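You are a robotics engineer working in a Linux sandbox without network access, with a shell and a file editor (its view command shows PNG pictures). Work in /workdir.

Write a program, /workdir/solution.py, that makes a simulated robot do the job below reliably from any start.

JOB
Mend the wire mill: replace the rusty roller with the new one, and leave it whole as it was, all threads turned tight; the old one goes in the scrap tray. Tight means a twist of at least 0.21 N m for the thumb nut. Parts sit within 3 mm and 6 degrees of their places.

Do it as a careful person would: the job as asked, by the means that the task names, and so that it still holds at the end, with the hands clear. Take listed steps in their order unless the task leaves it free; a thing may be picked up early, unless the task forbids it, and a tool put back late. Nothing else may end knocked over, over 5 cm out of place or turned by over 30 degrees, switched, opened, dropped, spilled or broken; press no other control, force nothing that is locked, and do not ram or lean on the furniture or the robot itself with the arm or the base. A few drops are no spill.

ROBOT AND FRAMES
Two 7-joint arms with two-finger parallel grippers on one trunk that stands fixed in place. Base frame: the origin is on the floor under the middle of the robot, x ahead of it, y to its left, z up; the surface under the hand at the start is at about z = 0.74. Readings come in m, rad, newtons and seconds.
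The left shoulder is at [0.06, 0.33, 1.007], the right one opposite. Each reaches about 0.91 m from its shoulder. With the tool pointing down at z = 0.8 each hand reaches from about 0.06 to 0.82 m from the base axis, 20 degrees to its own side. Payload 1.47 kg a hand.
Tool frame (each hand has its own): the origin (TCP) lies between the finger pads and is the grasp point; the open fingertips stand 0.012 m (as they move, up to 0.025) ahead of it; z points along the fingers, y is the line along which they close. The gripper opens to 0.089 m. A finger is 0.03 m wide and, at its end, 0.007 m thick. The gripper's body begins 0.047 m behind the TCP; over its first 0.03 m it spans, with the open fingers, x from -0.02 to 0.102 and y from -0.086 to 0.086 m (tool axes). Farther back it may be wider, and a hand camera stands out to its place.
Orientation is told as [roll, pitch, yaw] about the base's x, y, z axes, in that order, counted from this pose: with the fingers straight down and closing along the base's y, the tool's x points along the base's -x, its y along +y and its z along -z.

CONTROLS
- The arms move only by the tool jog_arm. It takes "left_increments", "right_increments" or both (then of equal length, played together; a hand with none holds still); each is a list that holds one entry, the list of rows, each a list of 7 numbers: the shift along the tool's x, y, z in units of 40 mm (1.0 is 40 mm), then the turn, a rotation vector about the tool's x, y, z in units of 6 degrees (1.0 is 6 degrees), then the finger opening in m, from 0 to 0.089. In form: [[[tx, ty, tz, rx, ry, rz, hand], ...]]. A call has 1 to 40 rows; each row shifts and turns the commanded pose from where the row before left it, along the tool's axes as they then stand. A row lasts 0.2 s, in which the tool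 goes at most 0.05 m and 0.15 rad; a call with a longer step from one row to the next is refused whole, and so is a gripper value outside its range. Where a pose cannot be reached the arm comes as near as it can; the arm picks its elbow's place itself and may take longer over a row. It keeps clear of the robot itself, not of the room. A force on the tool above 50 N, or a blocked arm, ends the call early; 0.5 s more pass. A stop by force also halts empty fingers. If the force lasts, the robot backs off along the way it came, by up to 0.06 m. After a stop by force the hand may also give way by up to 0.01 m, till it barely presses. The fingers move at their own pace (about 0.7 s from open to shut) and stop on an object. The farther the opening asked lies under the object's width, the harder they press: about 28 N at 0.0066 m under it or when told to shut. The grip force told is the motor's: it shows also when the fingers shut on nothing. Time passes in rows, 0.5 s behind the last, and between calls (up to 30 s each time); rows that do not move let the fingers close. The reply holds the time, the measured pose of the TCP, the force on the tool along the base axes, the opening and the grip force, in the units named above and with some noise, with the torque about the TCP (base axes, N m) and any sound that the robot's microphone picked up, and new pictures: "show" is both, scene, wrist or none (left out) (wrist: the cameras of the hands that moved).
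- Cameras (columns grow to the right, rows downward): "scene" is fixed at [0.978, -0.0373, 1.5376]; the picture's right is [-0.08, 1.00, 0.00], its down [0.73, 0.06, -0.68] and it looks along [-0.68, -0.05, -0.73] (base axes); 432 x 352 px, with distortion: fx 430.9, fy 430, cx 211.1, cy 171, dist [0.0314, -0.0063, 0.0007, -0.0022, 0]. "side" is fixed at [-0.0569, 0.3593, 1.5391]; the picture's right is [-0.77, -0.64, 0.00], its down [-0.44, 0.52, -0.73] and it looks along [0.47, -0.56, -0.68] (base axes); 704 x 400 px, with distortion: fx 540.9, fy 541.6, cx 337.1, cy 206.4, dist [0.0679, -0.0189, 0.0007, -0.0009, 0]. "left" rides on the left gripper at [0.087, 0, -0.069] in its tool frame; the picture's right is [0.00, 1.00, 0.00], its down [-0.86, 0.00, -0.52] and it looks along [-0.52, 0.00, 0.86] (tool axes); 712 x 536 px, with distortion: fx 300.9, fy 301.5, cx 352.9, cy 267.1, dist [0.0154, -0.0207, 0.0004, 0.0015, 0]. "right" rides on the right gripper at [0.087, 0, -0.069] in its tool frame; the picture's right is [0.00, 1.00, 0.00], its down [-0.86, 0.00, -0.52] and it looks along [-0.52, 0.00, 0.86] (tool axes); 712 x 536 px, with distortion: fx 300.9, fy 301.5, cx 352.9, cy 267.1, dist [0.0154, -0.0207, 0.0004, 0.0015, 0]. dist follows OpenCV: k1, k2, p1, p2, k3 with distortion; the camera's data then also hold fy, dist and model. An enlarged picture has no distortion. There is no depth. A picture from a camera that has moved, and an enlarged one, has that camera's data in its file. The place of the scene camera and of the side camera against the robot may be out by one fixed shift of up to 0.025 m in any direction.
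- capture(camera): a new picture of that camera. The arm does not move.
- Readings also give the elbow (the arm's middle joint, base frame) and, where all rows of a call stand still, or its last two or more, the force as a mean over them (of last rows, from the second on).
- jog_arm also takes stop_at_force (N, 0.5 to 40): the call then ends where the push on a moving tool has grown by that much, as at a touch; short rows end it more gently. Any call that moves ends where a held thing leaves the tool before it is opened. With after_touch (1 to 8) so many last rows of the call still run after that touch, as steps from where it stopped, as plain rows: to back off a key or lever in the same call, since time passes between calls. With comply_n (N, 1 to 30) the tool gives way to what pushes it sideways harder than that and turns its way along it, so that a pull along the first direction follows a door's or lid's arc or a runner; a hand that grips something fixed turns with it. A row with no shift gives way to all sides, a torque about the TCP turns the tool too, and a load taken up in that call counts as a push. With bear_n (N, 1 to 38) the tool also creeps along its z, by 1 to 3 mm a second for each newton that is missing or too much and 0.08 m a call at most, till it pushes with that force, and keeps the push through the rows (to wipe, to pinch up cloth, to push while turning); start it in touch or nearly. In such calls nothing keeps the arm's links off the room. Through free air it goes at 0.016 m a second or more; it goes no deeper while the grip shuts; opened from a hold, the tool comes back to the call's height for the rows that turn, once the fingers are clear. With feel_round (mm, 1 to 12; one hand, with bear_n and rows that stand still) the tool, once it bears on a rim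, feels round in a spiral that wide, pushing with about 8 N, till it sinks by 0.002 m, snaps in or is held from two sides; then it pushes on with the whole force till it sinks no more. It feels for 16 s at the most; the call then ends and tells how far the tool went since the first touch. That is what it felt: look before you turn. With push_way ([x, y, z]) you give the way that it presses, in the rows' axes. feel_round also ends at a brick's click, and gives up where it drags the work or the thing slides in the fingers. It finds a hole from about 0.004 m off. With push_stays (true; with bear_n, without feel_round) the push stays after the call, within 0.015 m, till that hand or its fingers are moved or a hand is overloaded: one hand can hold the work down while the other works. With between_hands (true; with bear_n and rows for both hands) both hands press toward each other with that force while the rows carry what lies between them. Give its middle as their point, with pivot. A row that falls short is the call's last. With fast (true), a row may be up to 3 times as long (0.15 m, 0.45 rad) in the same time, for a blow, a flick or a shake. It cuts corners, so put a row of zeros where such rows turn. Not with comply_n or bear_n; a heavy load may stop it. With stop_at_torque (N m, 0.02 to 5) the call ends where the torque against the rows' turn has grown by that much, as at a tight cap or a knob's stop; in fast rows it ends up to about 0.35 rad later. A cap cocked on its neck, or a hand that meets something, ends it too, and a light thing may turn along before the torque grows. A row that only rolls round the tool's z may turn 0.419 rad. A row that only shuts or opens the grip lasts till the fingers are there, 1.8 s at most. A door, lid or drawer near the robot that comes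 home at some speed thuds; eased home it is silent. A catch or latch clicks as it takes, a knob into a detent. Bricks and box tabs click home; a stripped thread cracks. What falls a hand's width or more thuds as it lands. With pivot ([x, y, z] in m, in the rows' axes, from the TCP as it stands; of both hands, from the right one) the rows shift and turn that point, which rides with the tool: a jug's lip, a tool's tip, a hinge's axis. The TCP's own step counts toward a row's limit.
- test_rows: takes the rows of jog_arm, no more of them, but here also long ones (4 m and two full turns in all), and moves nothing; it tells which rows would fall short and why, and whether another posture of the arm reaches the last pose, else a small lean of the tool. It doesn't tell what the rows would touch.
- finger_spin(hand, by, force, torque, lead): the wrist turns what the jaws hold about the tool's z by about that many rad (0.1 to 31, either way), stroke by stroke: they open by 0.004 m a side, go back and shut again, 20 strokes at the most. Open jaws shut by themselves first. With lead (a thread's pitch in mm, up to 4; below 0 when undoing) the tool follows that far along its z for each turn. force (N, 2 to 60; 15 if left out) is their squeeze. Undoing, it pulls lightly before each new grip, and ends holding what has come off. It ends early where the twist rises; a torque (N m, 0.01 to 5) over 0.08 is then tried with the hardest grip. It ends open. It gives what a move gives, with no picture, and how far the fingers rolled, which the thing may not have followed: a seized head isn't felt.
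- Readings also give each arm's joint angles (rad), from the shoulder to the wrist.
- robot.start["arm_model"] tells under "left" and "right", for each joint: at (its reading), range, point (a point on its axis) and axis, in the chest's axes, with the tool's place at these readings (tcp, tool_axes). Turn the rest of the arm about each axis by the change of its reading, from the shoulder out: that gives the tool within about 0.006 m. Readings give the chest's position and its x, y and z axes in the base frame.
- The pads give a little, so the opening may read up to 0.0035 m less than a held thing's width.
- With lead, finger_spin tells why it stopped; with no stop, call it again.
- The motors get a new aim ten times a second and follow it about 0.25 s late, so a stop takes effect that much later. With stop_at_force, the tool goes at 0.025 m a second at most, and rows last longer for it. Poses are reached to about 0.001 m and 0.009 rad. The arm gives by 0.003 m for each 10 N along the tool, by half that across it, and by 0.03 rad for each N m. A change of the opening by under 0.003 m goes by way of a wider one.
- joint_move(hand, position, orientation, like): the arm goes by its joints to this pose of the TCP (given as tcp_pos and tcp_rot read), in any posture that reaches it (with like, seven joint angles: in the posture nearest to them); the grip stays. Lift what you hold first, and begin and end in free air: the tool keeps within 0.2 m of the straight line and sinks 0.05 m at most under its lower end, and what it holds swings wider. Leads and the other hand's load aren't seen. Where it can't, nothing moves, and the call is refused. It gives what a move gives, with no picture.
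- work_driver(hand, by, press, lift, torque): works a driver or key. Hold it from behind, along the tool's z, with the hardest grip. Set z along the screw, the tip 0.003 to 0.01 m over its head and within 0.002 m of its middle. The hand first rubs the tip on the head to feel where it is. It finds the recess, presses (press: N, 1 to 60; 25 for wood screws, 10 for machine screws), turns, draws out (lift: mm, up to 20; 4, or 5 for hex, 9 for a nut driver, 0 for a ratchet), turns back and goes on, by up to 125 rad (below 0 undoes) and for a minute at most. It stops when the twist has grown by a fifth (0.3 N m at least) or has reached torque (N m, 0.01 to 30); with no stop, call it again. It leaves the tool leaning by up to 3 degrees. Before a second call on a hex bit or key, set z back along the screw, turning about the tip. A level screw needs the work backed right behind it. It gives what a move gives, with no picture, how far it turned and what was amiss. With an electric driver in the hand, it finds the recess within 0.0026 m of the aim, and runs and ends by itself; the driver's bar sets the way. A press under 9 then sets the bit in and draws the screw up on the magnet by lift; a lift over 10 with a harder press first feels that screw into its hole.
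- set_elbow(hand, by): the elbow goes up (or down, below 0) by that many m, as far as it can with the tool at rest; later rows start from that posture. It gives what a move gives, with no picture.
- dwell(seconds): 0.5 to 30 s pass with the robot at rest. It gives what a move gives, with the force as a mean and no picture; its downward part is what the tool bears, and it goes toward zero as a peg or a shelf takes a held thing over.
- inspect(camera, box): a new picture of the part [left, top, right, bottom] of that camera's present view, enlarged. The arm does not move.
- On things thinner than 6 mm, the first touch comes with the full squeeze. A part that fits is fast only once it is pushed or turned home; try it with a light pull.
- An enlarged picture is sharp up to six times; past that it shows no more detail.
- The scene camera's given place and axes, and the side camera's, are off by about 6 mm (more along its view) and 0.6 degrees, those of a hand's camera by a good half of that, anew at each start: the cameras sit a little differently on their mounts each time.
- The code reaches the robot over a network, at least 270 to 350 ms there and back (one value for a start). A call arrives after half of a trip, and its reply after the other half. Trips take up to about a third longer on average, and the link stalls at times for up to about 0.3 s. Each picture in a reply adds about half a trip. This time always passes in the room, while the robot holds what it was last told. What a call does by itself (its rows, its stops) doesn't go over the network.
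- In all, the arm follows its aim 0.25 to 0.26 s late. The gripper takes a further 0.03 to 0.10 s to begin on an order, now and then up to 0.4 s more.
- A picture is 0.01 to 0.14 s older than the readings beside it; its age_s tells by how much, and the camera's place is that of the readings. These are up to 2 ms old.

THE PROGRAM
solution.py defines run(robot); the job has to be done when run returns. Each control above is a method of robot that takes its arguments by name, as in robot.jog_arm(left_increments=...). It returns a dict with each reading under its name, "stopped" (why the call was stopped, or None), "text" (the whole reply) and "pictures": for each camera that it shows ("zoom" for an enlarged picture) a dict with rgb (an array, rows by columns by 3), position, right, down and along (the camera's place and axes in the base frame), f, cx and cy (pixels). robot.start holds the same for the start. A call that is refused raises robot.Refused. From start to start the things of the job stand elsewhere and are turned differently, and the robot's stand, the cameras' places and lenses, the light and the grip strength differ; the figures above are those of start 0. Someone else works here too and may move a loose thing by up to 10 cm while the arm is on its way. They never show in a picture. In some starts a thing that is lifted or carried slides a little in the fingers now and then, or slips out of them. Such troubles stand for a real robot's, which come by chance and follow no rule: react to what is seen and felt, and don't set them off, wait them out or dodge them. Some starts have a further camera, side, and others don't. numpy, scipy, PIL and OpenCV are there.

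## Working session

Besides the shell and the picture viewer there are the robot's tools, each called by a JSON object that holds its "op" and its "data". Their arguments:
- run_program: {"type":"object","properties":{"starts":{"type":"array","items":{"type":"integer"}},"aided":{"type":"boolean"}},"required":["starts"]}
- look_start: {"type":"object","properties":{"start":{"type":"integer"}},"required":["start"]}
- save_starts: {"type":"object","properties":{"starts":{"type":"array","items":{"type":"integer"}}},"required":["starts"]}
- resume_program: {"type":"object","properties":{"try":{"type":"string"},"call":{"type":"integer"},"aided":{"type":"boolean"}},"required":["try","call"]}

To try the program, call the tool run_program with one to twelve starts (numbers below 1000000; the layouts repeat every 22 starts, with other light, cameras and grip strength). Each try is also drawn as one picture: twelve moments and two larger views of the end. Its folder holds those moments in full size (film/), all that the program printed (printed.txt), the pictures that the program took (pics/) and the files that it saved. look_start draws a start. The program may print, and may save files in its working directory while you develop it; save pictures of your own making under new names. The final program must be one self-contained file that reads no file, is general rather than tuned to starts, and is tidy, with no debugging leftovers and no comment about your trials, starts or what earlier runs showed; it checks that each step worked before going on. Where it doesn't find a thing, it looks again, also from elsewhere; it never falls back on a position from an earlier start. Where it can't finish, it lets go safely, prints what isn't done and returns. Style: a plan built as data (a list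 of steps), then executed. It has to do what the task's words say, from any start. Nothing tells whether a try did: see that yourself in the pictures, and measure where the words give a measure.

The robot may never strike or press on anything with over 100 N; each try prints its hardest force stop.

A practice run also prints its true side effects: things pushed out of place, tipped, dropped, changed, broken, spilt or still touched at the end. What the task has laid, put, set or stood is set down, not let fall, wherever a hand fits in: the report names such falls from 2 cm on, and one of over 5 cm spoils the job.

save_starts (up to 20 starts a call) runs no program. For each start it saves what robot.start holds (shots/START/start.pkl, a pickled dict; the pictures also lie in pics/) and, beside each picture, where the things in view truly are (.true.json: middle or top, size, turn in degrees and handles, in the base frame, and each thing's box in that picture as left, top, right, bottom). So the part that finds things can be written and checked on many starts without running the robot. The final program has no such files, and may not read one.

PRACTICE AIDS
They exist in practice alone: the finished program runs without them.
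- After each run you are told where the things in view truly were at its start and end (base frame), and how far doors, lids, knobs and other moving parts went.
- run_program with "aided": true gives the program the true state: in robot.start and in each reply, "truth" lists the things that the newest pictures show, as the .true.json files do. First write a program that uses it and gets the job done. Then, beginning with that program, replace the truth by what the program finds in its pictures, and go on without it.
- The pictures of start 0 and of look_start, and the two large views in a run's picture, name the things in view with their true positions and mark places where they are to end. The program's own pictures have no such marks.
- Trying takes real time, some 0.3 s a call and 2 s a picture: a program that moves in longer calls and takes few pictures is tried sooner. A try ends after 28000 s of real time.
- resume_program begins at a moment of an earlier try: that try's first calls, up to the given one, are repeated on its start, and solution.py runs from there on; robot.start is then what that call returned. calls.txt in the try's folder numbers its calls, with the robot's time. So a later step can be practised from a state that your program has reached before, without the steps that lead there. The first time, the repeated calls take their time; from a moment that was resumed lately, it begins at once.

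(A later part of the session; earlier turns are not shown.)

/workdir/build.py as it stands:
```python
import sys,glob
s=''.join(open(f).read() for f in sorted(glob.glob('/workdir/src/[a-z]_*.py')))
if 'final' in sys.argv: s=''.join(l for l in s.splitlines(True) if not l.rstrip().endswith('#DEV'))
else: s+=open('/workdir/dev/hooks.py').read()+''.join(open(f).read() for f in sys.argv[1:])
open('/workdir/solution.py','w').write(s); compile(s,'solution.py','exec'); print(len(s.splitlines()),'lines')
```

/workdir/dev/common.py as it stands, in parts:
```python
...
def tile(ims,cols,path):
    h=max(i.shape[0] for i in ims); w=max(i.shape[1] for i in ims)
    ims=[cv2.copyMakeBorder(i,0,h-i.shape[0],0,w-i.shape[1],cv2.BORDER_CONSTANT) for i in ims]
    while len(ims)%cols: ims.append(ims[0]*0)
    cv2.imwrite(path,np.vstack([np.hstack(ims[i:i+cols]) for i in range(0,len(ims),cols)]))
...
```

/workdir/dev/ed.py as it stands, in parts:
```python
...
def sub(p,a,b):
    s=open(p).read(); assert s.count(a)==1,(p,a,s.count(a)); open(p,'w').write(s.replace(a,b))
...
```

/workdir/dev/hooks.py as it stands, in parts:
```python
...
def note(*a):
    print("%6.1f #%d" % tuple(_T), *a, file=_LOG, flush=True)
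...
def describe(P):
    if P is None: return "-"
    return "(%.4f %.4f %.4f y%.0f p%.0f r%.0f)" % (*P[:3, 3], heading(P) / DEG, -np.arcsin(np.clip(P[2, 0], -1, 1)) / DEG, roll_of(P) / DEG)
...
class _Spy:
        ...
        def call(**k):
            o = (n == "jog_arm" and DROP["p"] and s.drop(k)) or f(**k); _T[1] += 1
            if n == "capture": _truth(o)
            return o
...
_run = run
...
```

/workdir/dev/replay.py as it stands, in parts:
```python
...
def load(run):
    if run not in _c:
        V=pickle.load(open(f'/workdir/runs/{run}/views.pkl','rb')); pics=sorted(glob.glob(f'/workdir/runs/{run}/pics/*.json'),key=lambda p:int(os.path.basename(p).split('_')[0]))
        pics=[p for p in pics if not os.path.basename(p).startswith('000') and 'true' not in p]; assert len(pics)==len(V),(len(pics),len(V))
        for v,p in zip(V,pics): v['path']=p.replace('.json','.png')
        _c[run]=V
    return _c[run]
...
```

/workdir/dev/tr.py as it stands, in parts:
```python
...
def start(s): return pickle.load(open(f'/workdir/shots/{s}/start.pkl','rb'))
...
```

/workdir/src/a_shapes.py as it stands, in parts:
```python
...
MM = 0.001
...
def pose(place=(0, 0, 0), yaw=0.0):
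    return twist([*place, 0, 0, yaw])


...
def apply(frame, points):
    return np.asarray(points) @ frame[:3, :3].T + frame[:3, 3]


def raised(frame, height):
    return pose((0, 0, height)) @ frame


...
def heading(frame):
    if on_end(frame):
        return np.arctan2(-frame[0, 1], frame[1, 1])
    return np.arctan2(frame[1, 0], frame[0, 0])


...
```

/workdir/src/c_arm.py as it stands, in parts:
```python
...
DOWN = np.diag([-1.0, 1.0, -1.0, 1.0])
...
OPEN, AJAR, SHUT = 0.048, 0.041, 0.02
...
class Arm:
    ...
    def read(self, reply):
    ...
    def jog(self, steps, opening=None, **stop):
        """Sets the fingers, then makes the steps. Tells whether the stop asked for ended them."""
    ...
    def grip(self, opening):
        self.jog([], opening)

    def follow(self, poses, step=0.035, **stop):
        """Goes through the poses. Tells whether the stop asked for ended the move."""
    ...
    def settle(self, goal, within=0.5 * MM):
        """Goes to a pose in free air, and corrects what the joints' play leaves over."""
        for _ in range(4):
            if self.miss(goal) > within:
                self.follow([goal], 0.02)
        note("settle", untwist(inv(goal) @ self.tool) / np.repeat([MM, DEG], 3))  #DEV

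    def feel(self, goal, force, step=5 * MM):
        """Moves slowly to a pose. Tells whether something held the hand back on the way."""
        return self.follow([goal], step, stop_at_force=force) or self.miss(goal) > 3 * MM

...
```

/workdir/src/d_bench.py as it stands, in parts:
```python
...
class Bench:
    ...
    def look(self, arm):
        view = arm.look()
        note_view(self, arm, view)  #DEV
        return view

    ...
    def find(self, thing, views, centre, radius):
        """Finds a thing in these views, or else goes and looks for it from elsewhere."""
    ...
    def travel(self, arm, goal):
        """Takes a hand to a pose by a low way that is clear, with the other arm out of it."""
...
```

```bash
cd /workdir && for f in hooks ed replay drops cases common fake; do echo "#### $f"; cat dev/$f.py; done; cat exp/base.py exp/mk.py exp/e2.py; nproc; ls runs
```

```text
#### hooks


# ---- DEV
import pickle as _pk, time as _tm
np.set_printoptions(suppress=True, linewidth=200, precision=3)
_LOG = open("log.txt", "w"); _VIEWS = []; _T = [0.0, 0]; _LAST = {}; _JOB = []
DROP = {"p": 0.0, "only": None, "max": 0, "n": 0}
def note(*a):
    print("%6.1f #%d" % tuple(_T), *a, file=_LOG, flush=True)
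def note_job(job): _JOB[:] = [job]
def describe(P):
    if P is None: return "-"
    return "(%.4f %.4f %.4f y%.0f p%.0f r%.0f)" % (*P[:3, 3], heading(P) / DEG, -np.arcsin(np.clip(P[2, 0], -1, 1)) / DEG, roll_of(P) / DEG)
def _truth(reply):
    _LAST["now"] = reply.get("truth")
    for t in reply.get("truth") or []:
        if "centre" in t:
            v = (tuple(t["centre"]), t.get("yaw"), t.get("tilt"))
            if v not in _LAST.setdefault(t["name"], [])[-2:]:
                _LAST[t["name"]].append(v); note("      truth", t["name"], *v)
def note_reply(arm, reply, rows, stop):
    s = arm.side; _T[0] = reply["t"]
    extra = " | ".join(l for l in reply["text"].split("\n") if not l.startswith(("t:", "left_", "right_", "chest")) and "joints allow" not in l)
    note("    jog", s[0], len(rows), stop or "", reply[s + "_tcp_pos"], np.degrees(reply[s + "_tcp_rot"]).round(1), "F", reply[s + "_contact_force"], "Tz", reply[s + "_ft_torque"][2], "w", arm.width, reply[s + "_grasp_force"], "q", np.round(reply[s + "_joint angles"], 2), extra[:200])
def note_view(bench, arm, view):
    _VIEWS.append(dict(call=_T[1], side=arm.side, tool=arm.tool, width=arm.width, mount=arm.mount.copy(), load=arm.load and arm.load.name, hold=arm.hold, truth=_LAST.get("now"),
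                       reported=view.reported, things={n: (t.pose, t.mounted, t.fell_at) for n, t in bench.things.items()}))
    _pk.dump(_VIEWS, open("views.pkl", "wb")); note("view", arm.side, len(_VIEWS) - 1)
def note_map(rough):
    cv2.imwrite("rough_map.png", (rough * 255).astype(np.uint8))
class _Spy:
    def __init__(s, r):
        s._r = r; s.start = r.start; s.Refused = r.Refused
        s.rng = np.random.default_rng([int(abs(x) * 1e4) for x in r.start["left_tcp_pos"]] + [int(r.start["pictures"]["left"]["f"] * 100), DROP.get("seed", 0)])
    def drop(s, k):
        key = [n for n in k if n.endswith("increments")][0]; rows = k[key][0]
        arm = [a for a in _JOB[0].arms if key.startswith(a.side)][0]
        if not arm.load or DROP["n"] >= DROP["max"] or len(rows) < 4 or len(k) > 1 or (DROP["only"] and not any(o in arm.load.name for o in DROP["only"])): return None
        if arm.load.fell_at is not None or sum(norm(r[:3]) for r in rows) < 1: return None
        hit = np.flatnonzero(s.rng.random(len(rows)) < DROP["p"])
        if not len(hit): return None
        i = min(hit[0], 33); DROP["n"] += 1
        rows = rows[:i] + [r[:6] + [0.045] for r in rows[i:i + 2]] + [[0] * 6 + [0.045]] + [[0] * 6 + [SHUT]] * 3
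        o = s._r.jog_arm(**{key: [rows]}); note("DROPPED", arm.load.name, o[arm.side + "_tcp_pos"]); return o
    def __getattr__(s, n):
        f = getattr(s._r, n)
        def call(**k):
            o = (n == "jog_arm" and DROP["p"] and s.drop(k)) or f(**k); _T[1] += 1
            if n == "capture": _truth(o)
            return o
        return call
_run = run
def run(robot):
    t0 = _tm.process_time(); _truth(robot.start)
    _run(_Spy(robot)); print("sim time", _T[0], "calls", _T[1], "cpu", round(_tm.process_time() - t0))
#### ed
A,B,C,D,J=['/workdir/src/'+n+'.py' for n in ('a_shapes','b_vision','c_arm','d_bench','e_job')]
def sub(p,a,b):
    s=open(p).read(); assert s.count(a)==1,(p,a,s.count(a)); open(p,'w').write(s.replace(a,b))
def span(p,a,z,b):
    s=open(p).read(); assert s.count(a)==1,(p,a,s.count(a)); i=s.index(a); j=s.index(z,i); open(p,'w').write(s[:i]+b+s[j:])
#### replay
"""rebuilds the bench's state at a saved view of a run"""
import os,sys; sys.path.insert(0,'/workdir/dev'); os.environ['MODS']='abcde'
exec(open('/workdir/dev/common.py').read())
QUIET=[True]
def note(*a):
    if not QUIET[0] and (QUIET[0] is not None or 'sight' not in a[0]): print(*a)
def note_view(*a): pass
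def note_map(*a): pass
exec('def describe'+open('/workdir/dev/hooks.py').read().split('def describe')[1].split('def _truth')[0])
class R:
    def __init__(s): s.start=start(0)
_c={}
def load(run):
    if run not in _c:
        V=pickle.load(open(f'/workdir/runs/{run}/views.pkl','rb')); pics=sorted(glob.glob(f'/workdir/runs/{run}/pics/*.json'),key=lambda p:int(os.path.basename(p).split('_')[0]))
        pics=[p for p in pics if not os.path.basename(p).startswith('000') and 'true' not in p]; assert len(pics)==len(V),(len(pics),len(V))
        for v,p in zip(V,pics): v['path']=p.replace('.json','.png')
        _c[run]=V
    return _c[run]
def state(run,k):
    v=load(run)[k]; job=Job(R()); view=file_view(v['path'],round(v['width']*1e3),v['mount']); view.hand=(v['tool'],view.hand[1])
    for n,(P,m,f) in v['things'].items(): t=job.things[n]; t.pose,t.mounted,t.fell_at=P,m,f
    arm=[a for a in job.arms if a.side==v['side']][0]; arm.tool=v['tool']; arm.load=v['load'] and job.things[v['load']]; arm.hold=v['hold']; job.busy=job.fitter=arm
    return job,view,v
TN={'bridge':'mill bridge','crank-side nut':'thumb nut','other nut':'thumb nut'}
def truths(v,name): return [t for t in v['truth'] or [] if t['name']==TN.get(name,name)]
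#### drops
"""lists the falls of a batch: where they landed and what followed"""
exec(open('/workdir/dev/replay.py').read())
import re
def episodes(run):
    L=open(f'/workdir/runs/{run}/log.txt').read().split('\n'); V=load(run); out=[]
    for i,l in enumerate(L):
        m=re.search(r'TROUBLE .* the ((?:[\w-]+ )?\w+) slipped out',l)
        if m:
            name=m.group(1).replace('the ',''); name=name if name in V[0]['things'] else name.split()[-1]
            call=int(l.split('#')[1].split()[0]); ks=[k for k,v in enumerate(V) if v['call']>call]
            out.append((name,i,ks[0] if ks else None))
    return L,V,out
def landed(V,k,name):
    others=[P for n,(P,m,f) in V[k]['things'].items() if n!=name and P is not None and TN.get(n,n)==TN.get(name,name)]
    for j in range(k,min(k+6,len(V))):
        for t in truths(V[j],name):
            if all(norm(P[:3,3]-t['centre'])>.015 for P in others): return j,t
    return k,None
if __name__=='__main__':
  ims=[]
  for run in sorted((os.path.basename(p) for p in glob.glob(f'/workdir/runs/{sys.argv[1]}_*')),key=lambda s:int(s.split('start')[1])):
    L,V,E=episodes(run)
    for name,i,k in E:
        if k is None: continue
        j,t=landed(V,k,name); M=V[k]['things']['mill'][0]
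        s=next((l for l in L[i:] if ' search ' in l and '0.00 -' not in l),'').split('search')[-1]
        print(len(ims),run,k,name,t and (t['centre'],'mill-frame',(apply(inv(M),t['centre'])*1e3).round().tolist(),round(wrap(t['yaw']*DEG-heading(M))/DEG),t['tilt']),'|',s)
        job,view,v=state(run,j); c=view.project(np.array([t['centre'] if t else M[:3,3]]),[])[0][0]
        im=cv2.getRectSubPix(view.rgb[:,:,::-1].copy(),(150,150),tuple(map(float,c))); im=cv2.resize(im,None,fx=1.6,fy=1.6,interpolation=cv2.INTER_CUBIC)
        cv2.putText(im,f'{len(ims)} {run[4:]} {name}',(2,12),0,.42,(0,255,255),1); ims.append(im)
  tile(ims,6,'/workdir/v/a.png')
#### cases
"""the fallen parts of the saved runs, with every view that shows them before they were touched"""
exec(open('/workdir/dev/drops.py').read().split("if __name__")[0])
def true_poses(t,shape):
    """the poses that agree with a truth record (its tilt has no direction)"""
    out=[]
    for az in ([0] if t['tilt'] in (0,) else range(0,360,15) if t['tilt']!=180 else [0]):
        Rm=Rotation.from_rotvec(np.array([np.cos(az*DEG),np.sin(az*DEG),0])*t['tilt']*DEG).as_matrix(); T=np.eye(4); T[:3,:3]=Rm
        T=pose(yaw=t['yaw']*DEG-np.arctan2(T[1,0],T[0,0]))@T; T[:3,3]=t['centre']
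        mid=(shape.skin.max(0)+shape.skin.min(0))/2; out.append(T@pose(-mid))
    return out
def all_cases(batches):
    out=[]
    for b in batches:
      for run in sorted((os.path.basename(p) for p in glob.glob(f'/workdir/runs/{b}_*')),key=lambda s:int(s.split('start')[1])):
        L,V,E=episodes(run)
        for name,i,k in E:
            if k is None: continue
            j,t=landed(V,k,name)
            if not t: continue
            ks=[]
            for q in range(k,len(V)):
                if V[q]['load'] or V[q]['things'][name][2] is None or any(norm(np.array(u['centre'])-t['centre'])>.004 for u in truths(V[q],name) if TN.get(name)!='thumb nut') or len(ks)>=6: break
                ks.append(q)
            out.append((run,name,t,ks))
    return out
#### common
import sys,json,glob,pickle,time,os
def source(names):
    return ''.join(open(f).read() for n in names for f in sorted(glob.glob(f'/workdir/src/{n}_*.py')))
exec(compile(source(os.environ.get('MODS','ab')),'src','exec'))
np.set_printoptions(suppress=True,linewidth=170,precision=3)
from tr import truth,start
R0=np.diag([-1.,1.,-1.])
def tool(o,h):
    T=np.eye(4); T[:3,:3]=Rotation.from_euler('xyz',o[h+'_tcp_rot']).as_matrix()@R0; T[:3,3]=o[h+'_tcp_pos']; return T
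def start_view(st,h): return View(st['pictures'][h],np.zeros(6),(tool(st,h),gripper(round(st[h+'_gripper_width']*1e3))))
def file_view(path,w,mount=np.zeros(6)):
    d=json.load(open(path.replace('.png','.json'))); d['rgb']=cv2.imread(path)[:,:,::-1].copy()
    v=View(d,mount,None); C=np.eye(4); a=np.arcsin(.518); C[:3]=np.c_[[0,1,0],[-np.cos(a),0,-np.sin(a)],[-np.sin(a),0,np.cos(a)],[.087,0,-.069]]
    v.hand=(v.reported@inv(C),gripper(w)); return v
def draw(v,items,scale=1):
    im=cv2.resize(np.ascontiguousarray(v.rgb[:,:,::-1]),None,fx=scale,fy=scale,interpolation=cv2.INTER_CUBIC)
    for solids,T,bl in items:
        for u in v.outline(solids,T,bl).pixels: cv2.circle(im,tuple(int(a) for a in ((u+.5)*scale-.5)*16),13,(0,255,0),-1,cv2.LINE_AA,4)
    return im
def tile(ims,cols,path):
    h=max(i.shape[0] for i in ims); w=max(i.shape[1] for i in ims)
    ims=[cv2.copyMakeBorder(i,0,h-i.shape[0],0,w-i.shape[1],cv2.BORDER_CONSTANT) for i in ims]
    while len(ims)%cols: ims.append(ims[0]*0)
    cv2.imwrite(path,np.vstack([np.hstack(ims[i:i+cols]) for i in range(0,len(ims),cols)]))
SEATS=[(roller('rust'),(0,0,75.2)),(roller('dark'),(0,0,105.6)),(BRIDGE,(0,0,130.5)),(NUT,(79,0,147.5)),(NUT,(-79,0,147.5))]
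def whole(n=5): return MILL.solids+[s.shifted(np.array(o)*MM) for sh,o in SEATS[:n] for s in sh.solids]
#### fake
"""kinematic stand-in for the robot: tests the planning logic on all layouts without pictures"""
import os,sys,json,pickle,time
D=os.environ.get('FK','/tmp/fk'); os.makedirs(D,exist_ok=True); os.chdir(D); sys.path.insert(0,'/workdir/dev')
exec(compile(open('/workdir/solution.py').read(),'solution.py','exec'))
from tr import truth,start
LEAF={0:(50,228,19),1:(-5,315,5),2:(110,189,-6),3:(95,255,-1),4:(5,265,-5),5:(110,272,-10),6:(69,164,-3),7:(0,189,5),8:(38,307,-12),9:(-26,334,-13),10:(97,313,10),11:(113,245,15),12:(-101,264,-17),13:(25,325,-10),14:(25,192,-5),15:(-19,257,0),16:(-53,273,-15),17:(9,280,8),18:(-38,236,5),19:(-21,217,-15),20:(-15,187,5),21:(80,250,20)}
TRAYS={0:(-38,-129,-2),7:(-46,-101,178),19:(69,-112,-175)}
class Fake:
    class Refused(Exception): pass
    def __init__(s,n,rng=None):
        s.start=start(n); t=truth(n); b=t['mill bridge']; M=s.M=pose([*b['centre'][:2],.74],b['yaw']*DEG); r=t['new roller']
        f=lambda v:M@pose((v[0]*MM,v[1]*MM,0),v[2]*DEG)
        s.job=Job(s); s.true={'mill':M,'leaflet':f(LEAF[n%22]),'scrap tray':f(TRAYS.get(n%22,(225,-135,0))),'new roller':pose([*r['centre'][:2],.7552],r['yaw']*DEG)@pose([-.005,0,0])}
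        for p in s.job.mounted(): s.true[p.name]=M@p.seat
        s.tool={a.side:a.tool.copy() for a in s.job.arms}; s.w={a.side:.0885 for a in s.job.arms}; s.held={}; s.t=0
        s.wind={a.side:a.polar(a.tool)[3]+TURN*round((np.pi-a.last_joint-a.polar(a.tool)[3])/TURN) for a in s.job.arms}
        s.on={'crank-side nut':0.,'other nut':0.}; s.gap=(1,''); s.maxwind=0; s.rng=rng; s.picks=0; s.high=0
    def reply(s,stopped=None):
        o={'t':s.t,'stopped':stopped,'text':''}
        for a in s.job.arms:
            h=a.side; T=s.tool[h]; o.update({h+'_tcp_pos':T[:3,3].round(4).tolist(),h+'_tcp_rot':Rotation.from_matrix((T@DOWN)[:3,:3]).as_euler('xyz').round(3).tolist(),h+'_gripper_width':s.w[h],
              h+'_joint angles':[0]*6+[(np.pi-s.wind[h])*a.roll_sign],h+'_contact_force':0,h+'_ft_torque':[0,0,.4],h+'_grasp_force':0,h+'_elbow':[0,0,0]})
        return o
    def capture(s,camera):
        a=[a for a in s.job.arms if a.side==camera][0]; C=s.tool[camera]@inv(a.camera_to_tool); p=dict(s.start['pictures'][camera]); s.t+=.5
        p.update(position=C[:3,3],right=C[:3,0],down=C[:3,1],along=C[:3,2]); return {'pictures':{camera:p}}
    def joint_move(s,hand,position,orientation,like):
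        a=[a for a in s.job.arms if a.side==hand][0]; T=np.eye(4); T[:3,:3]=Rotation.from_euler('xyz',orientation).as_matrix(); T[:3,3]=position; s.tool[hand]=T@DOWN; s.wind[hand]=a.polar(T@DOWN)[3]; s.t+=3; return s.reply()
    def jog_arm(s,left_increments=None,right_increments=None,stop_at_force=None,stop_at_torque=None):
        h='left' if left_increments else 'right'; rows=(left_increments or right_increments)[0]; a=[a for a in s.job.arms if a.side==h][0]; s.t+=.85
        assert 1<=len(rows)<=40
        for r in rows:
            d=np.array(r[:6])*np.repeat([.04,6*DEG],3); s.t+=max(.2,norm(d[:3])/.025 if stop_at_force else 0)
            assert norm(d[:3])<=.05 and norm(d[3:])<=(.419 if not d[[0,1,3,4]].any() else .15),d
            if r[6]<.025 and s.w[h]>.035:
                s.w[h]=r[6]; s.t+=.3
                for p in s.job.parts:
                    if norm(apply(inv(s.tool[h]),s.true[p.name][:3,3])-[0,0,.0165])<.014: s.held[h]=(p.name,inv(s.tool[h])@s.true[p.name]); s.w[h]=.03; s.picks+=p.shape is not NUT
            elif r[6]>=.025: s.held.pop(h,None); s.w[h]=r[6]
            T=s.tool[h]@twist(d); c=a.polar(T)
            if a.headway(T)<-.002: print('   OUT OF REACH',h,c[:4]); return s.reply()
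            if h in s.held:
                n,H=s.held[h]; p=s.job.things[n]; P=T@H; seat=s.M@p.seat
                if n in s.on:
                    if d[2]<-.001 and abs(d[5])<.01 and stop_at_force: return s.reply('asked')
                    s.on[n]-=d[5]/TURN*.00125; P=raised(seat,max(s.on[n],0))
                    if s.on[n]<-.0001 and stop_at_torque: s.true[n]=P; return s.reply('asked')
                    if s.on[n]>.0076: del s.on[n]
                else:
                    floor=seat[2,3]+.008*(p.shape is NUT) if apart(P,seat)<.003 else .74+p.shape.rest+.004*(apart(P,s.true['scrap tray'])<.03)
                    if p.shape is NUT and apart(P,seat)<.003 and P[2,3]<floor+.002 and d[5]>.1 and d[2]>0: s.on[n]=.0075
                    elif P[2,3]<floor-.001 and d[2]>0:
                        if stop_at_force: return s.reply('asked')
                s.true[n]=P
            s.wind[h]+=wrap(c[3]-s.wind[h]); s.tool[h]=T
            if s.t>15: s.maxwind=max(s.maxwind,abs(s.wind[h]-np.pi))
            if not stop_at_force and norm(d[:2])>.003:
                ld=s.held.get(h); pts=np.concatenate([apply(P,s.job.things[n].shape.skin) for n,P in s.true.items() if not ld or n!=ld[0]])
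                g=clearance(pts,T,s.w[h],ld and s.job.things[ld[0]],ld and ld[1]); s.gap=min(s.gap,(round(g,4),round(s.t)))
                if ld: s.high+=.2*(T[2,3]>.86)
        return s.reply()
def dist(solid,points):
    over=np.abs(points-solid.centre)-solid.half; return norm(np.maximum(over,0),axis=-1)+np.minimum(over.max(axis=-1),0)
def clearance(points,tool,opening,load=None,hold=None):
    local=apply(inv(tool),points); local=local[norm(local[:,:2],axis=1)<.17]
    gaps=[dist(solid,local) for solid in gripper(round(opening/MM))+[Solid((20,115),(-18,18),(-130,-58))]]
    if load: gaps+=[dist(solid,apply(inv(hold),local)) for solid in load.shape.solids]
    return np.min(gaps,initial=.05)
def sight(self,thing,view,guess,leeway):
    T=min((F.true[thing.name]@S for S in thing.shape.symmetries),key=lambda T:abs(heading(inv(guess)@T))); e=untwist(inv(guess)@T)
    if thing.shape is NUT: T=pose(T[:3,3],heading(guess)); e[5]=0
    return Sighting(.9,T) if norm(e[:3])<.012 and abs(e[5])<.15 else Sighting(.1,guess)
def search(self,thing,views,centre,radius): T=F.true[thing.name]; return Sighting(.9,T) if norm(T[:2,3]-centre)<radius*1.2 else UNSEEN
def leaf(self,views): self.leaflet.pose=F.true['leaflet']
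Bench.sight=sight; Bench.search=search; Bench.calibrate=lambda s,v:None; Bench.find_leaflet=leaf
if __name__=='__main__':
  for n in eval(sys.argv[1]):
    F=Fake(n); J=Job; Job=lambda r:F.job; t0=time.time(); print(n,end=' '); _p=print; print=lambda *a,**k: None if 'bears' in str(a[0]) or 'mended' in str(a[0]) else _p(*a,**k)
    try: _run(F)
    finally: Job=J; print=_p
    print('    fitter',F.job.fitter.side,'sim %.0f'%F.t,'picks',F.picks,'high %.0f'%F.high,'gap',F.gap,'wind %.0f'%(F.maxwind/DEG),'cpu %.0f'%(time.time()-t0),flush=True)


import pickle
np.set_printoptions(suppress=True, linewidth=200, precision=3)
def note(*a): pass
LAST = {}
def show(arm, r, tag=""):
    s = arm.side; LAST["r"] = r
    extra = " | ".join(l for l in r["text"].split("\n") if not l.startswith(("t:", "left_", "right_", "chest")) and "joints allow" not in l)
    if VERB[0] or tag: print("%6.1f" % r["t"], tag, s[0], r[s + "_tcp_pos"], np.degrees(r[s + "_tcp_rot"]).round(1), "F", r[s + "_contact_force"], "T", r[s + "_ft_torque"], "w", r[s + "_gripper_width"], "q", np.round(r[s + "_joint angles"], 2), "ez", r[s + "_elbow"][2], extra[:160])
VERB = [False]
def note_reply(arm, reply, rows, stop): show(arm, reply)
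class Resumed:
    def __init__(s, robot, n):
        s._r = robot; s.Refused = robot.Refused
        s.start = {**pickle.load(open(f"/workdir/shots/{n}/start.pkl", "rb")), **{k: v for k, v in robot.start.items() if k != "pictures"}}
    def __getattr__(s, n): return getattr(s._r, n)
import sys
s=''.join(open('/workdir/src/'+f).read() for f in ('a_shapes.py','b_vision.py','c_arm.py'))+open('/workdir/exp/base.py').read()+open(sys.argv[1]).read()
open('/workdir/solution.py','w').write(s); compile(s,'s','exec')
def square(robot, arm, goal):
    radius, bearing, height, wind = arm.polar(goal)[:4]
    q = LAST["r"][arm.side + "_joint angles"]; sign = robot.start["arm_model"][arm.side]["axis"][0][2]
    like = [float(bearing * np.sign(sign)), 0.0, 0.0, q[3], 0.0, q[5], float((np.pi - wind) * arm.roll_sign)]
    o = robot.joint_move(hand=arm.side, position=goal[:3, 3].tolist(), orientation=Rotation.from_matrix((goal @ DOWN)[:3, :3]).as_euler("xyz").tolist(), like=like)
    arm.read(o); show(arm, o, "joint_move miss %.1f" % (arm.miss(goal) / MM))
def run(robot):
    LAST["r"] = robot.start; rng = np.random.default_rng(1)
    for side in ("left", "right"):
        arm = Arm(robot, side); s = np.sign(arm.shoulder[1]); show(arm, robot.start, "start")
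        square(robot, arm, arm.rest())
        out = []
        for k in range(24):
            goal = arm.unpolar(rng.uniform(.3, .66), -s * rng.uniform(-.3, .8), 1.04, rng.uniform(45, 315) * DEG)
            goal = arm.above(raised(goal, -.3), .3)
            try: arm.follow(arm.path(goal, 1.0))
            except Trouble as e: print(e)
            q = LAST["r"][side + "_joint angles"]; out.append((round(arm.polar(goal)[0], 2), q[1], q[2], q[4]))
            if k == 15:
                show(arm, LAST["r"], "before"); o = robot.set_elbow(hand=side, by=0.2); arm.read(o); show(arm, o, "elbow")
        print(np.array(out).T.round(2)); show(arm, LAST["r"], "before"); square(robot, arm, arm.tool)
        arm.follow(arm.path(arm.rest(), 1.1))
2
003_start9
004_start9
005_start9
006_start9
007_start9
008_start9
009_start9
010_start6
011_start9
012_start10
012_start12
012_start31
012_start9
013_start9
015_start0
015_start6
015_start9
016_start23
016_start24
016_start26
016_start27
016_start30
016_start32
016_start33
016_start34
016_start35
016_start36
016_start39
016_start41
017_start24
018_start24
019_start33
020_start0
020_start11
020_start3
021_start0
021_start11
021_start16
021_start3
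022_start1
022_start10
022_start12
022_start13
022_start14
022_start17
022_start2
022_start4
022_start5
022_start6
022_start7
022_start8
```

```bash
cd /workdir && grep -h -c . runs/0{12,13,15,16,20,21}_*/printed.txt | wc -l; grep -i "slip" runs/0{12,13,15,16,17,18,19,20,21}_*/printed.txt | cut -c1-200 | head -40; python3 -c "import mujoco" ; python3 -c "import pybullet"; python3 -c "import numba"; which gcc g++ cc
```

```text
27
runs/015_start0/printed.txt:Could not unscrew the crank-side nut: the crank-side nut slipped out of the right hand.
runs/015_start9/printed.txt:Could not unscrew the crank-side nut: the crank-side nut slipped out of the left hand.
runs/016_start23/printed.txt:Could not put back the bridge: the bridge slipped out of the left hand.
runs/016_start27/printed.txt:Could not put back the grooved roller: the grooved roller slipped out of the left hand.
runs/016_start30/printed.txt:Could not unscrew the crank-side nut: the crank-side nut slipped out of the left hand.
runs/016_start30/printed.txt:Could not take out the grooved roller: the grooved roller slipped out of the left hand.
runs/016_start30/printed.txt:Could not put in the new roller: the new roller slipped out of the left hand.
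runs/016_start32/printed.txt:Could not lay the rusty roller in the scrap tray: the grooved roller slipped out of the left hand.
runs/016_start34/printed.txt:Could not lay the rusty roller in the scrap tray: the grooved roller slipped out of the left hand.
runs/016_start36/printed.txt:Could not clear the hand: the crank-side nut slipped out of the left hand.
runs/016_start36/printed.txt:Could not unscrew the other nut: the crank-side nut slipped out of the left hand.
runs/016_start36/printed.txt:Could not take out the grooved roller: the bridge slipped out of the left hand.
runs/021_start0/printed.txt:Could not put in the new roller: the new roller slipped out of the right hand.
runs/021_start3/printed.txt:Could not lift off the bridge: the bridge slipped out of the left hand.Traceback (most recent call last):
  File "<string>", line 1, in <module>
    import pybullet
ModuleNotFoundError: No module named 'pybullet'
Traceback (most recent call last):
  File "<string>", line 1, in <module>
    import numba
ModuleNotFoundError: No module named 'numba'
which: no gcc in (/usr/local/sbin:/usr/local/bin:/usr/sbin:/usr/bin:/sbin:/bin)
which: no g++ in (/usr/local/sbin:/usr/local/bin:/usr/sbin:/usr/bin:/sbin:/bin)
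which: no cc in (/usr/local/sbin:/usr/local/bin:/usr/sbin:/usr/bin:/sbin:/bin)
```

```bash
cd /workdir && OMP_NUM_THREADS=1 python3 dev/drops.py 022 | cut -c1-220; python3 - <<'E'
import pickle
s=pickle.load(open('/workdir/shots/0/start.pkl','rb'))
m=s['arm_model']['left']
for k,v in m.items(): print(k,v)
E
```

```text
0 022_start1 21 new roller ([0.524, 0.283, 0.755], 'mill-frame', [-198.0, 51.0, 15.0], 59, 0) |  new roller 0.78 (0.5189 0.2830 0.7552 y14 p-0 r0)
1 022_start1 30 bridge ([0.501, 0.072, 0.756], 'mill-frame', [-66.0, -115.0, 16.0], -3, 90) |  bridge 0.55 (0.4956 0.0614 0.7560 y132 p-0 r90)
2 022_start2 4 crank-side nut ([0.59, -0.47, 0.748], 'mill-frame', [150.0, 70.0, 8.0], -174, 0) |  crank-side nut 0.97 (0.5894 -0.4698 0.7510 y20 p-0 r-0)
3 022_start4 4 crank-side nut ([0.609, 0.142, 0.748], 'mill-frame', [-62.0, 90.0, 8.0], 110, 0) |  crank-side nut 1.10 (0.6081 0.1420 0.7510 y0 p-0 r0)
4 022_start4 10 other nut ([0.656, 0.216, 0.748], 'mill-frame', [-136.0, 137.0, 8.0], 51, 180) |  other nut 0.86 (0.6534 0.2153 0.7510 y25 p0 r-0)
5 022_start5 15 rusty roller ([0.624, 0.111, 0.863], 'mill-frame', [-8.0, -1.0, 123.0], 0, 59) |  rusty roller 0.58 (0.6220 0.1148 0.8619 y-46 p-3 r61)
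6 022_start5 100 grooved roller ([0.631, 0.102, 0.861], 'mill-frame', [4.0, -3.0, 121.0], 0, 53) |  grooved roller 0.54 (0.6345 0.1070 0.8458 y-45 p-0 r-0)
7 022_start6 4 crank-side nut ([0.713, 0.18, 0.756], 'mill-frame', [7.0, 62.0, 16.0], -164, 142) |  crank-side nut 0.76 (0.7121 0.1807 0.7598 y-0 p0 r180)
8 022_start7 9 bridge ([0.514, 0.124, 0.762], 'mill-frame', [-94.0, -120.0, 22.0], -3, 9) |  bridge 0.92 (0.5160 0.1283 0.7582 y130 p-2 r-16)
9 022_start7 29 grooved roller ([0.648, 0.112, 0.812], 'mill-frame', [10.0, -33.0, 72.0], 155, 115) |  grooved roller 0.04 (0.7177 0.0593 0.7690 y143 p-0 r79)
10 022_start8 4 crank-side nut ([0.566, 0.216, 0.748], 'mill-frame', [-137.0, 46.0, 8.0], 50, 180) |  crank-side nut 0.97 (0.5665 0.2150 0.7510 y1 p-0 r0)
11 022_start10 15 rusty roller ([0.4, -0.097, 0.755], 'mill-frame', [126.0, -70.0, 15.0], 34, 70) |  rusty roller 0.45 (0.3365 -0.1359 0.7556 y4 p0 r-80)
12 022_start12 6 other nut ([0.578, 0.262, 0.748], 'mill-frame', [-231.0, 108.0, 8.0], -83, 180) |  other nut 0.88 (0.5775 0.2613 0.7510 y20 p-0 r-0)
13 022_start12 16 bridge ([0.373, 0.007, 0.748], 'mill-frame', [24.0, -97.0, 8.0], -16, 0) |  bridge 0.94 (0.3725 0.0077 0.7500 y74 p0 r0)
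14 022_start12 27 new roller ([0.412, 0.146, 0.755], 'mill-frame', [-115.0, -58.0, 15.0], 111, 180) |  new roller 0.82 (0.4076 0.1450 0.7553 y21 p0 r0)
15 022_start12 47 crank-side nut ([0.505, -0.09, 0.748], 'mill-frame', [121.0, 35.0, 8.0], -21, 180) |  crank-side nut 1.01 (0.5046 -0.0897 0.7510 y-0 p0 r0)
16 022_start13 4 crank-side nut ([0.721, -0.093, 0.748], 'mill-frame', [72.0, 101.0, 8.0], 62, 0) |  crank-side nut 0.88 (0.7211 -0.0939 0.7510 y20 p-0 r-0)
17 022_start13 14 grooved roller ([0.385, -0.041, 0.755], 'mill-frame', [21.0, -235.0, 15.0], 9, 70) |  grooved roller 0.71 (0.3844 -0.0365 0.7546 y-81 p0 r74)
18 022_start13 46 rusty roller ([0.51, -0.203, 0.771], 'mill-frame', [183.0, -110.0, 31.0], -3, 39) |  rusty roller 0.75 (0.5102 -0.1981 0.7663 y-92 p8 r72)
19 022_start14 6 other nut ([0.582, 0.277, 0.748], 'mill-frame', [-154.0, 38.0, 8.0], 114, 0) |  other nut 1.03 (0.5810 0.2773 0.7510 y-0 p-0 r0)
20 022_start14 17 grooved roller ([0.471, -0.035, 0.755], 'mill-frame', [-12.0, -261.0, 15.0], -3, 0) |  grooved roller 0.56 (0.4671 -0.0316 0.7553 y-48 p0 r0)
21 022_start14 23 rusty roller ([0.665, 0.137, 0.861], 'mill-frame', [3.0, -2.0, 121.0], 0, 47) |  rusty roller 0.56 (0.6625 0.1399 0.8591 y-45 p-1 r-65)
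22 022_start17 9 bridge ([0.445, -0.157, 0.748], 'mill-frame', [-95.0, -216.0, 8.0], -48, 0) |  bridge 1.09 (0.4447 -0.1584 0.7501 y87 p0 r0)
23 022_start17 26 bridge ([0.507, -0.074, 0.748], 'mill-frame', [-110.0, -113.0, 8.0], -6, 0) |  bridge 1.03 (0.5064 -0.0752 0.7500 y129 p-0 r-0)
24 022_start17 32 crank-side nut ([0.54, -0.098, 0.748], 'mill-frame', [-69.0, -107.0, 8.0], -53, 0) |  crank-side nut 1.02 (0.5409 -0.0991 0.7510 y0 p-0 r0)
25 022_start17 37 other nut ([0.597, 0.089, 0.748], 'mill-frame', [-161.0, 66.0, 8.0], 63, 0) |  other nut 0.95 (0.5988 0.0897 0.7510 y0 p-0 r0)
at [0.91752, -0.3379, -0.26075, 1.8504, -0.08604, 1.61844, -2.47523]
range [[-3.05433, 3.05433], [-2.02458, 2.05949], [-3.05433, 3.05433], [-0.05236, 3.15905], [-3.05433, 3.05433], [-1.65806, 3.10669], [-3.05433, 3.05433]]
point [[0.06, 0.33, 0.0], [0.06, 0.33, 0.0], [0.001, 0.4071, 0.2764], [0.0408, 0.3774, 0.2932], [0.3108, 0.1732, 0.3867], [0.3108, 0.1732, 0.3867], [0.3706, 0.1263, 0.2897]]
axis [[0.0, 0.0, -1.0], [0.7941, 0.6078, 0.0], [0.2015, -0.2632, -0.9435], [0.6194, 0.7804, -0.0855], [-0.7849, 0.6178, -0.0475], [0.6185, 0.7858, 0.0004], [-0.0002, -0.0004, 1.0]]
slides [False, False, False, False, False, False, False]
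tcp [0.3706, 0.1263, 0.1399]
tool_axes [[-1.0, 0.0004, -0.0002], [0.0004, 1.0, 0.0004], [0.0002, 0.0004, -1.0]]
```

```bash
cd /tmp && python3 - <<'E'
import mujoco,time
print(mujoco.__version__)
m=mujoco.MjModel.from_xml_string('<mujoco><worldbody><geom type="plane" size="1 1 1"/><body pos="0 0 .1"><freejoint/><geom type="box" size=".01 .02 .03"/></body></worldbody></mujoco>')
d=mujoco.MjData(m); t=time.time()
for _ in range(10000): mujoco.mj_step(m,d)
print(time.time()-t,d.qpos)
E
for g in osmesa egl; do MUJOCO_GL=$g timeout 60 python3 - <<'E' 2>&1 | tail -1
import mujoco,time
m=mujoco.MjModel.from_xml_string('<mujoco><visual><global offwidth="712" offheight="536"/></visual><worldbody><light pos="0 0 1"/><geom type="plane" size="1 1 1"/><body pos="0 0 .1"><freejoint/><geom type="box" size=".01 .02 .03"/></body></worldbody></mujoco>')
d=mujoco.MjData(m); mujoco.mj_forward(m,d); r=mujoco.Renderer(m,536,712); t=time.time()
for _ in range(5): r.update_scene(d); im=r.render()
print('render ok',im.shape,(time.time()-t)/5)
E
done; free -g | head -2
```

```text
3.10.0
0.18589210510253906 [ 2.20407905e-18  4.75523245e-16  2.98922446e-02  1.00000000e+00
  4.24473567e-17 -1.70910422e-19  3.26294532e-19]
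AttributeError: 'NoneType' object has no attribute 'glGetError'
AttributeError: 'NoneType' object has no attribute 'eglQueryString'
               total        used        free      shared  buff/cache   available
Mem:               3           0           3           0           0           3
```

```bash
cd /workdir && grep -h "sim time" runs/02[12]_*/printed.txt; python3 - <<'E'
exec(open('/workdir/dev/ed.py').read())
H='/workdir/dev/hooks.py'
sub(H,'''        def call(**k):
''','''        def call(**k):
            if _T[0] > CAP[0] or _tm.process_time() > CAP[1]: raise _Cap()
''')
sub(H,'class _Spy:','CAP = [1900, 600]\nclass _Cap(Exception): pass\nclass _Spy:')
sub(H,'''    _run(_Spy(robot)); print(''','''    try: _run(_Spy(robot))
    except _Cap: print("CAPPED")
    print(''')
E
cat > exp/e3.py <<'E'

def _drag(job, name, way, press, yaw, shift=0):
    part, arm = job.things[name], job.fitter
    top = apply(part.pose, part.shape.skin)[:, 2].max()
    c = apply(part.pose, (shift, 0, 0))
    tool = min((pose((c[0], c[1], top + 0.0246), heading(part.pose) + yaw + k * np.pi) @ DOWN for k in (0, 1)), key=arm.strain)
    job.travel(arm, raised(tool, 0.06)); job.look(arm); arm.grip(0.0)
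    arm.settle(raised(tool, 0.01)); arm.feel(raised(tool, -0.006), 3, 2 * MM)
    d = arm.tool[:3, :3].T @ (pose(yaw=heading(part.pose) + way)[:3, 0])
    note("DRAG", name, way, press, describe(part.pose), arm.tool[:3, 3])
    for _ in range(2): arm.jog([np.r_[d * 0.004, 0, 0, 0]] * 5, bear_n=press)
    note("DRAGGED", arm.tool[:3, 3])
    arm.follow([raised(arm.tool, 0.07)]); arm.grip(OPEN)
    v = job.look(arm); part.fell_at = part.pose[:2, 3]; job.find(part, [v], part.pose[:2, 3], 0.1); note("NOW", describe(part.pose))
PLAN = PLAN[:2] + [("drag", _drag, a) for a in [("crank-side nut", 0, 8, 0), ("crank-side nut", np.pi, 8, np.pi / 2),
   ("new roller", 0, 15, 0), ("new roller", np.pi, 25, 0), ("new roller", np.pi / 2, 15, 0)]]
ATTEMPTS = 1
E
python3 build.py exp/e3.py
```

```text
sim time 859.3 calls 379 cpu 82
sim time 820.5 calls 396 cpu 53
sim time 869.4 calls 394 cpu 62
sim time 336.9 calls 116 cpu 78
sim time 631.6 calls 263 cpu 110
sim time 7288.7 calls 1085 cpu 3607
sim time 865.6 calls 401 cpu 151
sim time 890.2 calls 332 cpu 244
sim time 937.7 calls 265 cpu 296
sim time 1002.1 calls 451 cpu 102
sim time 191.5 calls 58 cpu 52
sim time 355.1 calls 121 cpu 65
sim time 2120.7 calls 533 cpu 807
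sim time 185.9 calls 56 cpu 39
sim time 3376.5 calls 646 cpu 1348
sim time 210.4 calls 58 cpu 61
1826 lines
```

{"op": "run_program", "data": {"starts": [11], "aided": true}}

```text
start 11: the program ran to its end; ended at 199 s after 75 calls; force stops 0; side effects: none; picture: runs/023_start11/film.png
truly, at the start (base frame, m): new roller middle [0.494, 0.245, 0.755], turned -139.0 degrees; grooved roller middle [0.668, 0.138, 0.846], turned -45.0 degrees; mill bridge middle [0.665, 0.141, 0.869], turned -45.0 degrees; thumb nut middle [0.609, 0.197, 0.885], turned -45.0 degrees; thumb nut middle [0.721, 0.086, 0.885], turned -45.0 degrees; rusty roller middle [0.668, 0.138, 0.815], turned -45.0 degrees; scrap top [0.728, -0.113, 0.744], turned -45.0 degrees
truly, at the end (base frame, m): new roller middle [0.494, 0.245, 0.755], turned -139.0 degrees; grooved roller middle [0.668, 0.138, 0.846], turned -45.0 degrees; mill bridge middle [0.665, 0.141, 0.869], turned -45.0 degrees; thumb nut middle [0.609, 0.197, 0.885], turned -45.0 degrees; thumb nut middle [0.601, 0.29, 0.748], turned 88.0 degrees; rusty roller middle [0.668, 0.138, 0.815], turned -45.0 degrees; scrap top [0.728, -0.113, 0.744], turned -45.0 degrees
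Could not drag: the left arm fell short of its aim.
Could not put down what is in the hand: the left arm fell short of its aim.
Not done: drag; drag; drag; drag.
sim time 199.2 calls 75 cpu 36
```

```bash
cd /workdir && grep -v "sight" runs/023_start11/log.txt | tail -32 | cut -c1-260
```

```text
 167.3 #62     jog l 5 {'bear_n': 8} [0.5936, 0.3049, 0.7813] [ -0.3   0.1 119.7] F [1.1, 0.7, 8.6] Tz -0.01 w 0.0 21.9 q [ 0.02  0.48  0.03  1.98 -0.02  0.68 -0.99] 
 169.1 #63     jog l 5 {'bear_n': 8} [0.6024, 0.2897, 0.7811] [ -0.3   0.2 119.8] F [-1.6, 3.0, 8.9] Tz -0.02 w 0.0 21.7 q [ 0.04  0.5   0.03  1.94 -0.02  0.7  -0.96] 
 169.1 #63 DRAGGED [0.602 0.29  0.781]
 170.4 #64     jog l 2  [0.6013, 0.2876, 0.8469] [  0.    0.4 119.7] F [0.1, -0.1, 0.2] Tz -0.02 w 0.0 17.9 q [ 0.04  0.38  0.04  1.91 -0.01  0.85 -0.97] 
 172.0 #65     jog l 1  [0.6011, 0.2878, 0.8465] [  0.    0.4 119.7] F [-0.7, 0.0, 0.3] Tz 0.0 w 0.0481 0.0 q [ 0.04  0.38  0.04  1.91 -0.01  0.85 -0.97] 
 172.0 #66       truth thumb nut (0.601, 0.29, 0.748) 88.0 0
 172.0 #66 view left 7
 172.0 #66   fallen crank-side nut still 0.40 free 0.46 [0.4  0.39 0.37 0.35 0.32 0.31 0.3  0.23 0.23 0.03] (0.6020 0.2797 0.7552 y21 p-0 r90) (0.6024 0.2828 0.7538 y14 p-2 r112)
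 172.0 #66   fallen crank-side nut still 0.08 free 0.08 [0.08 0.08 0.06 0.05 0.01 0.   0.   0.   0.   0.  ] (0.5563 0.2466 0.7553 y93 p0 r90) (0.5563 0.2466 0.7553 y93 p0 r90)
 172.0 #66 search crank-side nut 0.40 (0.6020 0.2797 0.7552 y21 p-0 r90)
 172.0 #66 travel left lack 0.0000 rows 8 top 1.050 [22. 23. 34. 55.] [ 0.522 -0.013  1.05   1.396]
 179.9 #67     jog l 8  [0.5821, 0.3221, 1.0498] [ 0.1  0.1 79.1] F [-1.0, -0.2, 0.7] Tz -0.03 w 0.0481 0.1 q [-0.08  0.15  0.1   1.62 -0.01  1.37 -1.74] 
 179.9 #68       truth thumb nut (0.609, 0.197, 0.885) -45.0 0
 179.9 #68 view left 8
 179.9 #68   fallen crank-side nut still 0.86 free 0.94 [0.86 0.49 0.48 0.47 0.44 0.44 0.4  0.32 0.31 0.22] (0.6014 0.2915 0.7510 y10 p-0 r0) (0.6017 0.2920 0.7492 y10 p-4 r4)
 179.9 #68   fallen crank-side nut still 0.32 free 0.40 [0.32 0.3  0.27 0.22 0.22 0.17 0.16 0.09 0.01 0.  ] (0.4443 0.6099 0.7552 y-29 p0 r90) (0.4452 0.6120 0.7542 y7 p1 r85)
 179.9 #68 search crank-side nut 0.86 (0.6014 0.2915 0.7510 y10 p-0 r0)
 179.9 #68 NOW (0.6014 0.2915 0.7510 y10 p-0 r0)
 179.9 #68 ===== drag
 179.9 #68 travel left lack 0.0000 rows 5 top 1.050 [12. 26. 19. 49.] [ 0.543 -0.071  0.841  1.809]
 188.6 #69     jog l 10  [0.6021, 0.2908, 0.8414] [ 0.  -0.1 99.6] F [0.8, 0.0, 0.3] Tz -0.02 w 0.0481 0.1 q [-0.    0.39  0.08  1.91 -0.04  0.85 -1.3 ] 
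 188.6 #70 view left 9
 190.4 #71     jog l 1  [0.6018, 0.291, 0.8406] [ 0.1 -0.1 99.6] F [-0.7, -0.5, 0.1] Tz -0.01 w 0.0 23.0 q [-0.    0.39  0.08  1.91 -0.04  0.84 -1.3 ] 
 191.8 #72     jog l 3  [0.6102, 0.2847, 0.8191] [-3.1  5.6 97.3] F [-12.4, -2.0, 38.6] Tz -0.95 w 0.0 23.2 q [-0.08  0.42  0.14  1.96  0.04  0.69 -1.42] 
 191.8 #72 TROUBLE drag the left arm fell short of its aim
 191.8 #72 ===== put down what is in the hand
 193.2 #73     jog l 1  [0.6101, 0.2843, 0.8187] [-3.   5.9 97.4] F [-9.5, -2.3, 36.8] Tz -0.78 w 0.0413 0.0 q [-0.08  0.42  0.15  1.96  0.05  0.69 -1.43] 
 194.9 #74     jog l 5  [0.6009, 0.2905, 0.8661] [-0.1 -0.1 99.6] F [0.5, -0.4, 0.0] Tz 0.0 w 0.0413 0.1 q [-0.01  0.35  0.09  1.89 -0.04  0.9  -1.3 ] 
 194.9 #74 TROUBLE put down what is in the hand the left arm fell short of its aim
 194.9 #74 ===== withdraw the hand
 194.9 #74 travel left lack 0.0000 rows 17 top 1.100 [ 55.  83. 105.  88.] [0.3   0.436 1.1   3.142]
 199.2 #75     jog l 17  [0.3325, 0.4569, 1.1011] [   0.     0.2 -155. ] F [0.9, -0.6, 0.2] Tz 0.01 w 0.0413 0.0 q [-0.35 -0.6  -0.06  2.19 -0.03  1.54  0.04] 
```

```bash
cd /workdir && grep -v "sight" runs/023_start11/log.txt | tail -52 | head -22 | cut -c1-260; python3 - <<'E'
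exec(open('/workdir/dev/replay.py').read())
V=load('023_start11'); tile([cv2.imread(v['path']) for v in V[-5:-1]],2,'/workdir/v/a.png')
E
```

```text
 144.0 #50 hold crank-side nut 0.95 [  1.079   0.589  16.01    0.352  -0.064 -10.588]
 145.8 #51     jog l 1  [0.584, 0.3216, 0.8019] [  0.5   0.1 -70.8] F [-0.1, -0.4, -0.3] Tz 0.0 w 0.0297 24.6 q [ 0.32  0.42 -0.32  2.02  0.19  0.72  1.79] 
 145.8 #51 settle [-0.095  1.365  0.112 -0.172  0.018  0.014]
 147.5 #52     jog l 5 {'stop_at_force': 4} [0.583, 0.3213, 0.7771] [  0.4   0.1 -70.8] F [-0.1, 0.3, -0.5] Tz -0.01 w 0.0297 24.6 q [ 0.31  0.47 -0.3   2.03  0.22  0.66  1.78] 
 149.8 #53     jog l 10 {'stop_at_force': 4} [0.5825, 0.3209, 0.7664] [  0.4   0.1 -70.8] F [0.2, 0.6, 0.5] Tz 0.03 w 0.0297 24.2 q [ 0.3   0.5  -0.3   2.03  0.23  0.64  1.77] stopped in row 7 (left hand): the force on the tool changed by as much as was asked;
 149.8 #53 lowered True (0.5828 0.3222 0.7504 y-60 p0 r0) -0.6
 151.0 #54     jog l 1  [0.5825, 0.3209, 0.7664] [  0.4   0.1 -70.8] F [-1.0, 0.5, 1.2] Tz -0.01 w 0.041 0.0 q [ 0.3   0.5  -0.3   2.03  0.23  0.64  1.77] 
 152.8 #55     jog l 5  [0.5831, 0.3206, 0.841] [  0.3   0.1 -70.7] F [0.0, -0.2, -0.6] Tz 0.01 w 0.041 0.1 q [ 0.34  0.35 -0.34  2.    0.15  0.82  1.82] 
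 152.8 #56       truth thumb nut (0.609, 0.197, 0.885) -45.0 0
 152.8 #56       truth thumb nut (0.582, 0.322, 0.748) 87.0 0
 152.8 #56 view left 5
 152.8 #56 ===== drag
 152.8 #56 travel left lack 0.0000 rows 25 top 0.973 [58. 61. 60. 69.] [ 0.522 -0.013  0.841  2.104]
 160.1 #57     jog l 28  [0.5827, 0.323, 0.8411] [  0.   -0.1 119.7] F [-0.3, -0.3, -0.2] Tz 0.01 w 0.041 0.1 q [-0.    0.33  0.02  2.   -0.01  0.82 -1.03] 
 160.1 #58 view left 6
 161.9 #59     jog l 1  [0.5827, 0.323, 0.8413] [  0.   -0.1 119.8] F [0.5, 0.0, 0.1] Tz -0.02 w 0.0 17.9 q [-0.    0.33  0.02  2.   -0.01  0.82 -1.03] 
 163.3 #60     jog l 3  [0.582, 0.3229, 0.791] [  0.   -0.1 119.8] F [-0.1, 0.4, 0.6] Tz 0.01 w 0.0 17.4 q [-0.    0.42  0.02  2.03 -0.01  0.69 -1.03] 
 163.3 #60 settle [ 0.241 -0.101  0.4   -0.    -0.115 -0.035]
 165.5 #61     jog l 8 {'stop_at_force': 3} [0.5818, 0.3228, 0.7813] [  0.   -0.1 119.8] F [-0.7, -0.4, 0.9] Tz 0.01 w 0.0 18.0 q [-0.    0.44  0.02  2.03 -0.01  0.67 -1.03] stopped in row 7 (left hand): the force on the tool changed by as much as was asked; t
 165.5 #61 DRAG crank-side nut 0 8 (0.5818 0.3231 0.7510 y-60 p-0 r0) [0.582 0.323 0.781]
 167.3 #62     jog l 5 {'bear_n': 8} [0.5936, 0.3049, 0.7813] [ -0.3   0.1 119.7] F [1.1, 0.7, 8.6] Tz -0.01 w 0.0 21.9 q [ 0.02  0.48  0.03  1.98 -0.02  0.68 -0.99] 
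 169.1 #63     jog l 5 {'bear_n': 8} [0.6024, 0.2897, 0.7811] [ -0.3   0.2 119.8] F [-1.6, 3.0, 8.9] Tz -0.02 w 0.0 21.7 q [ 0.04  0.5   0.03  1.94 -0.02  0.7  -0.96] 
```

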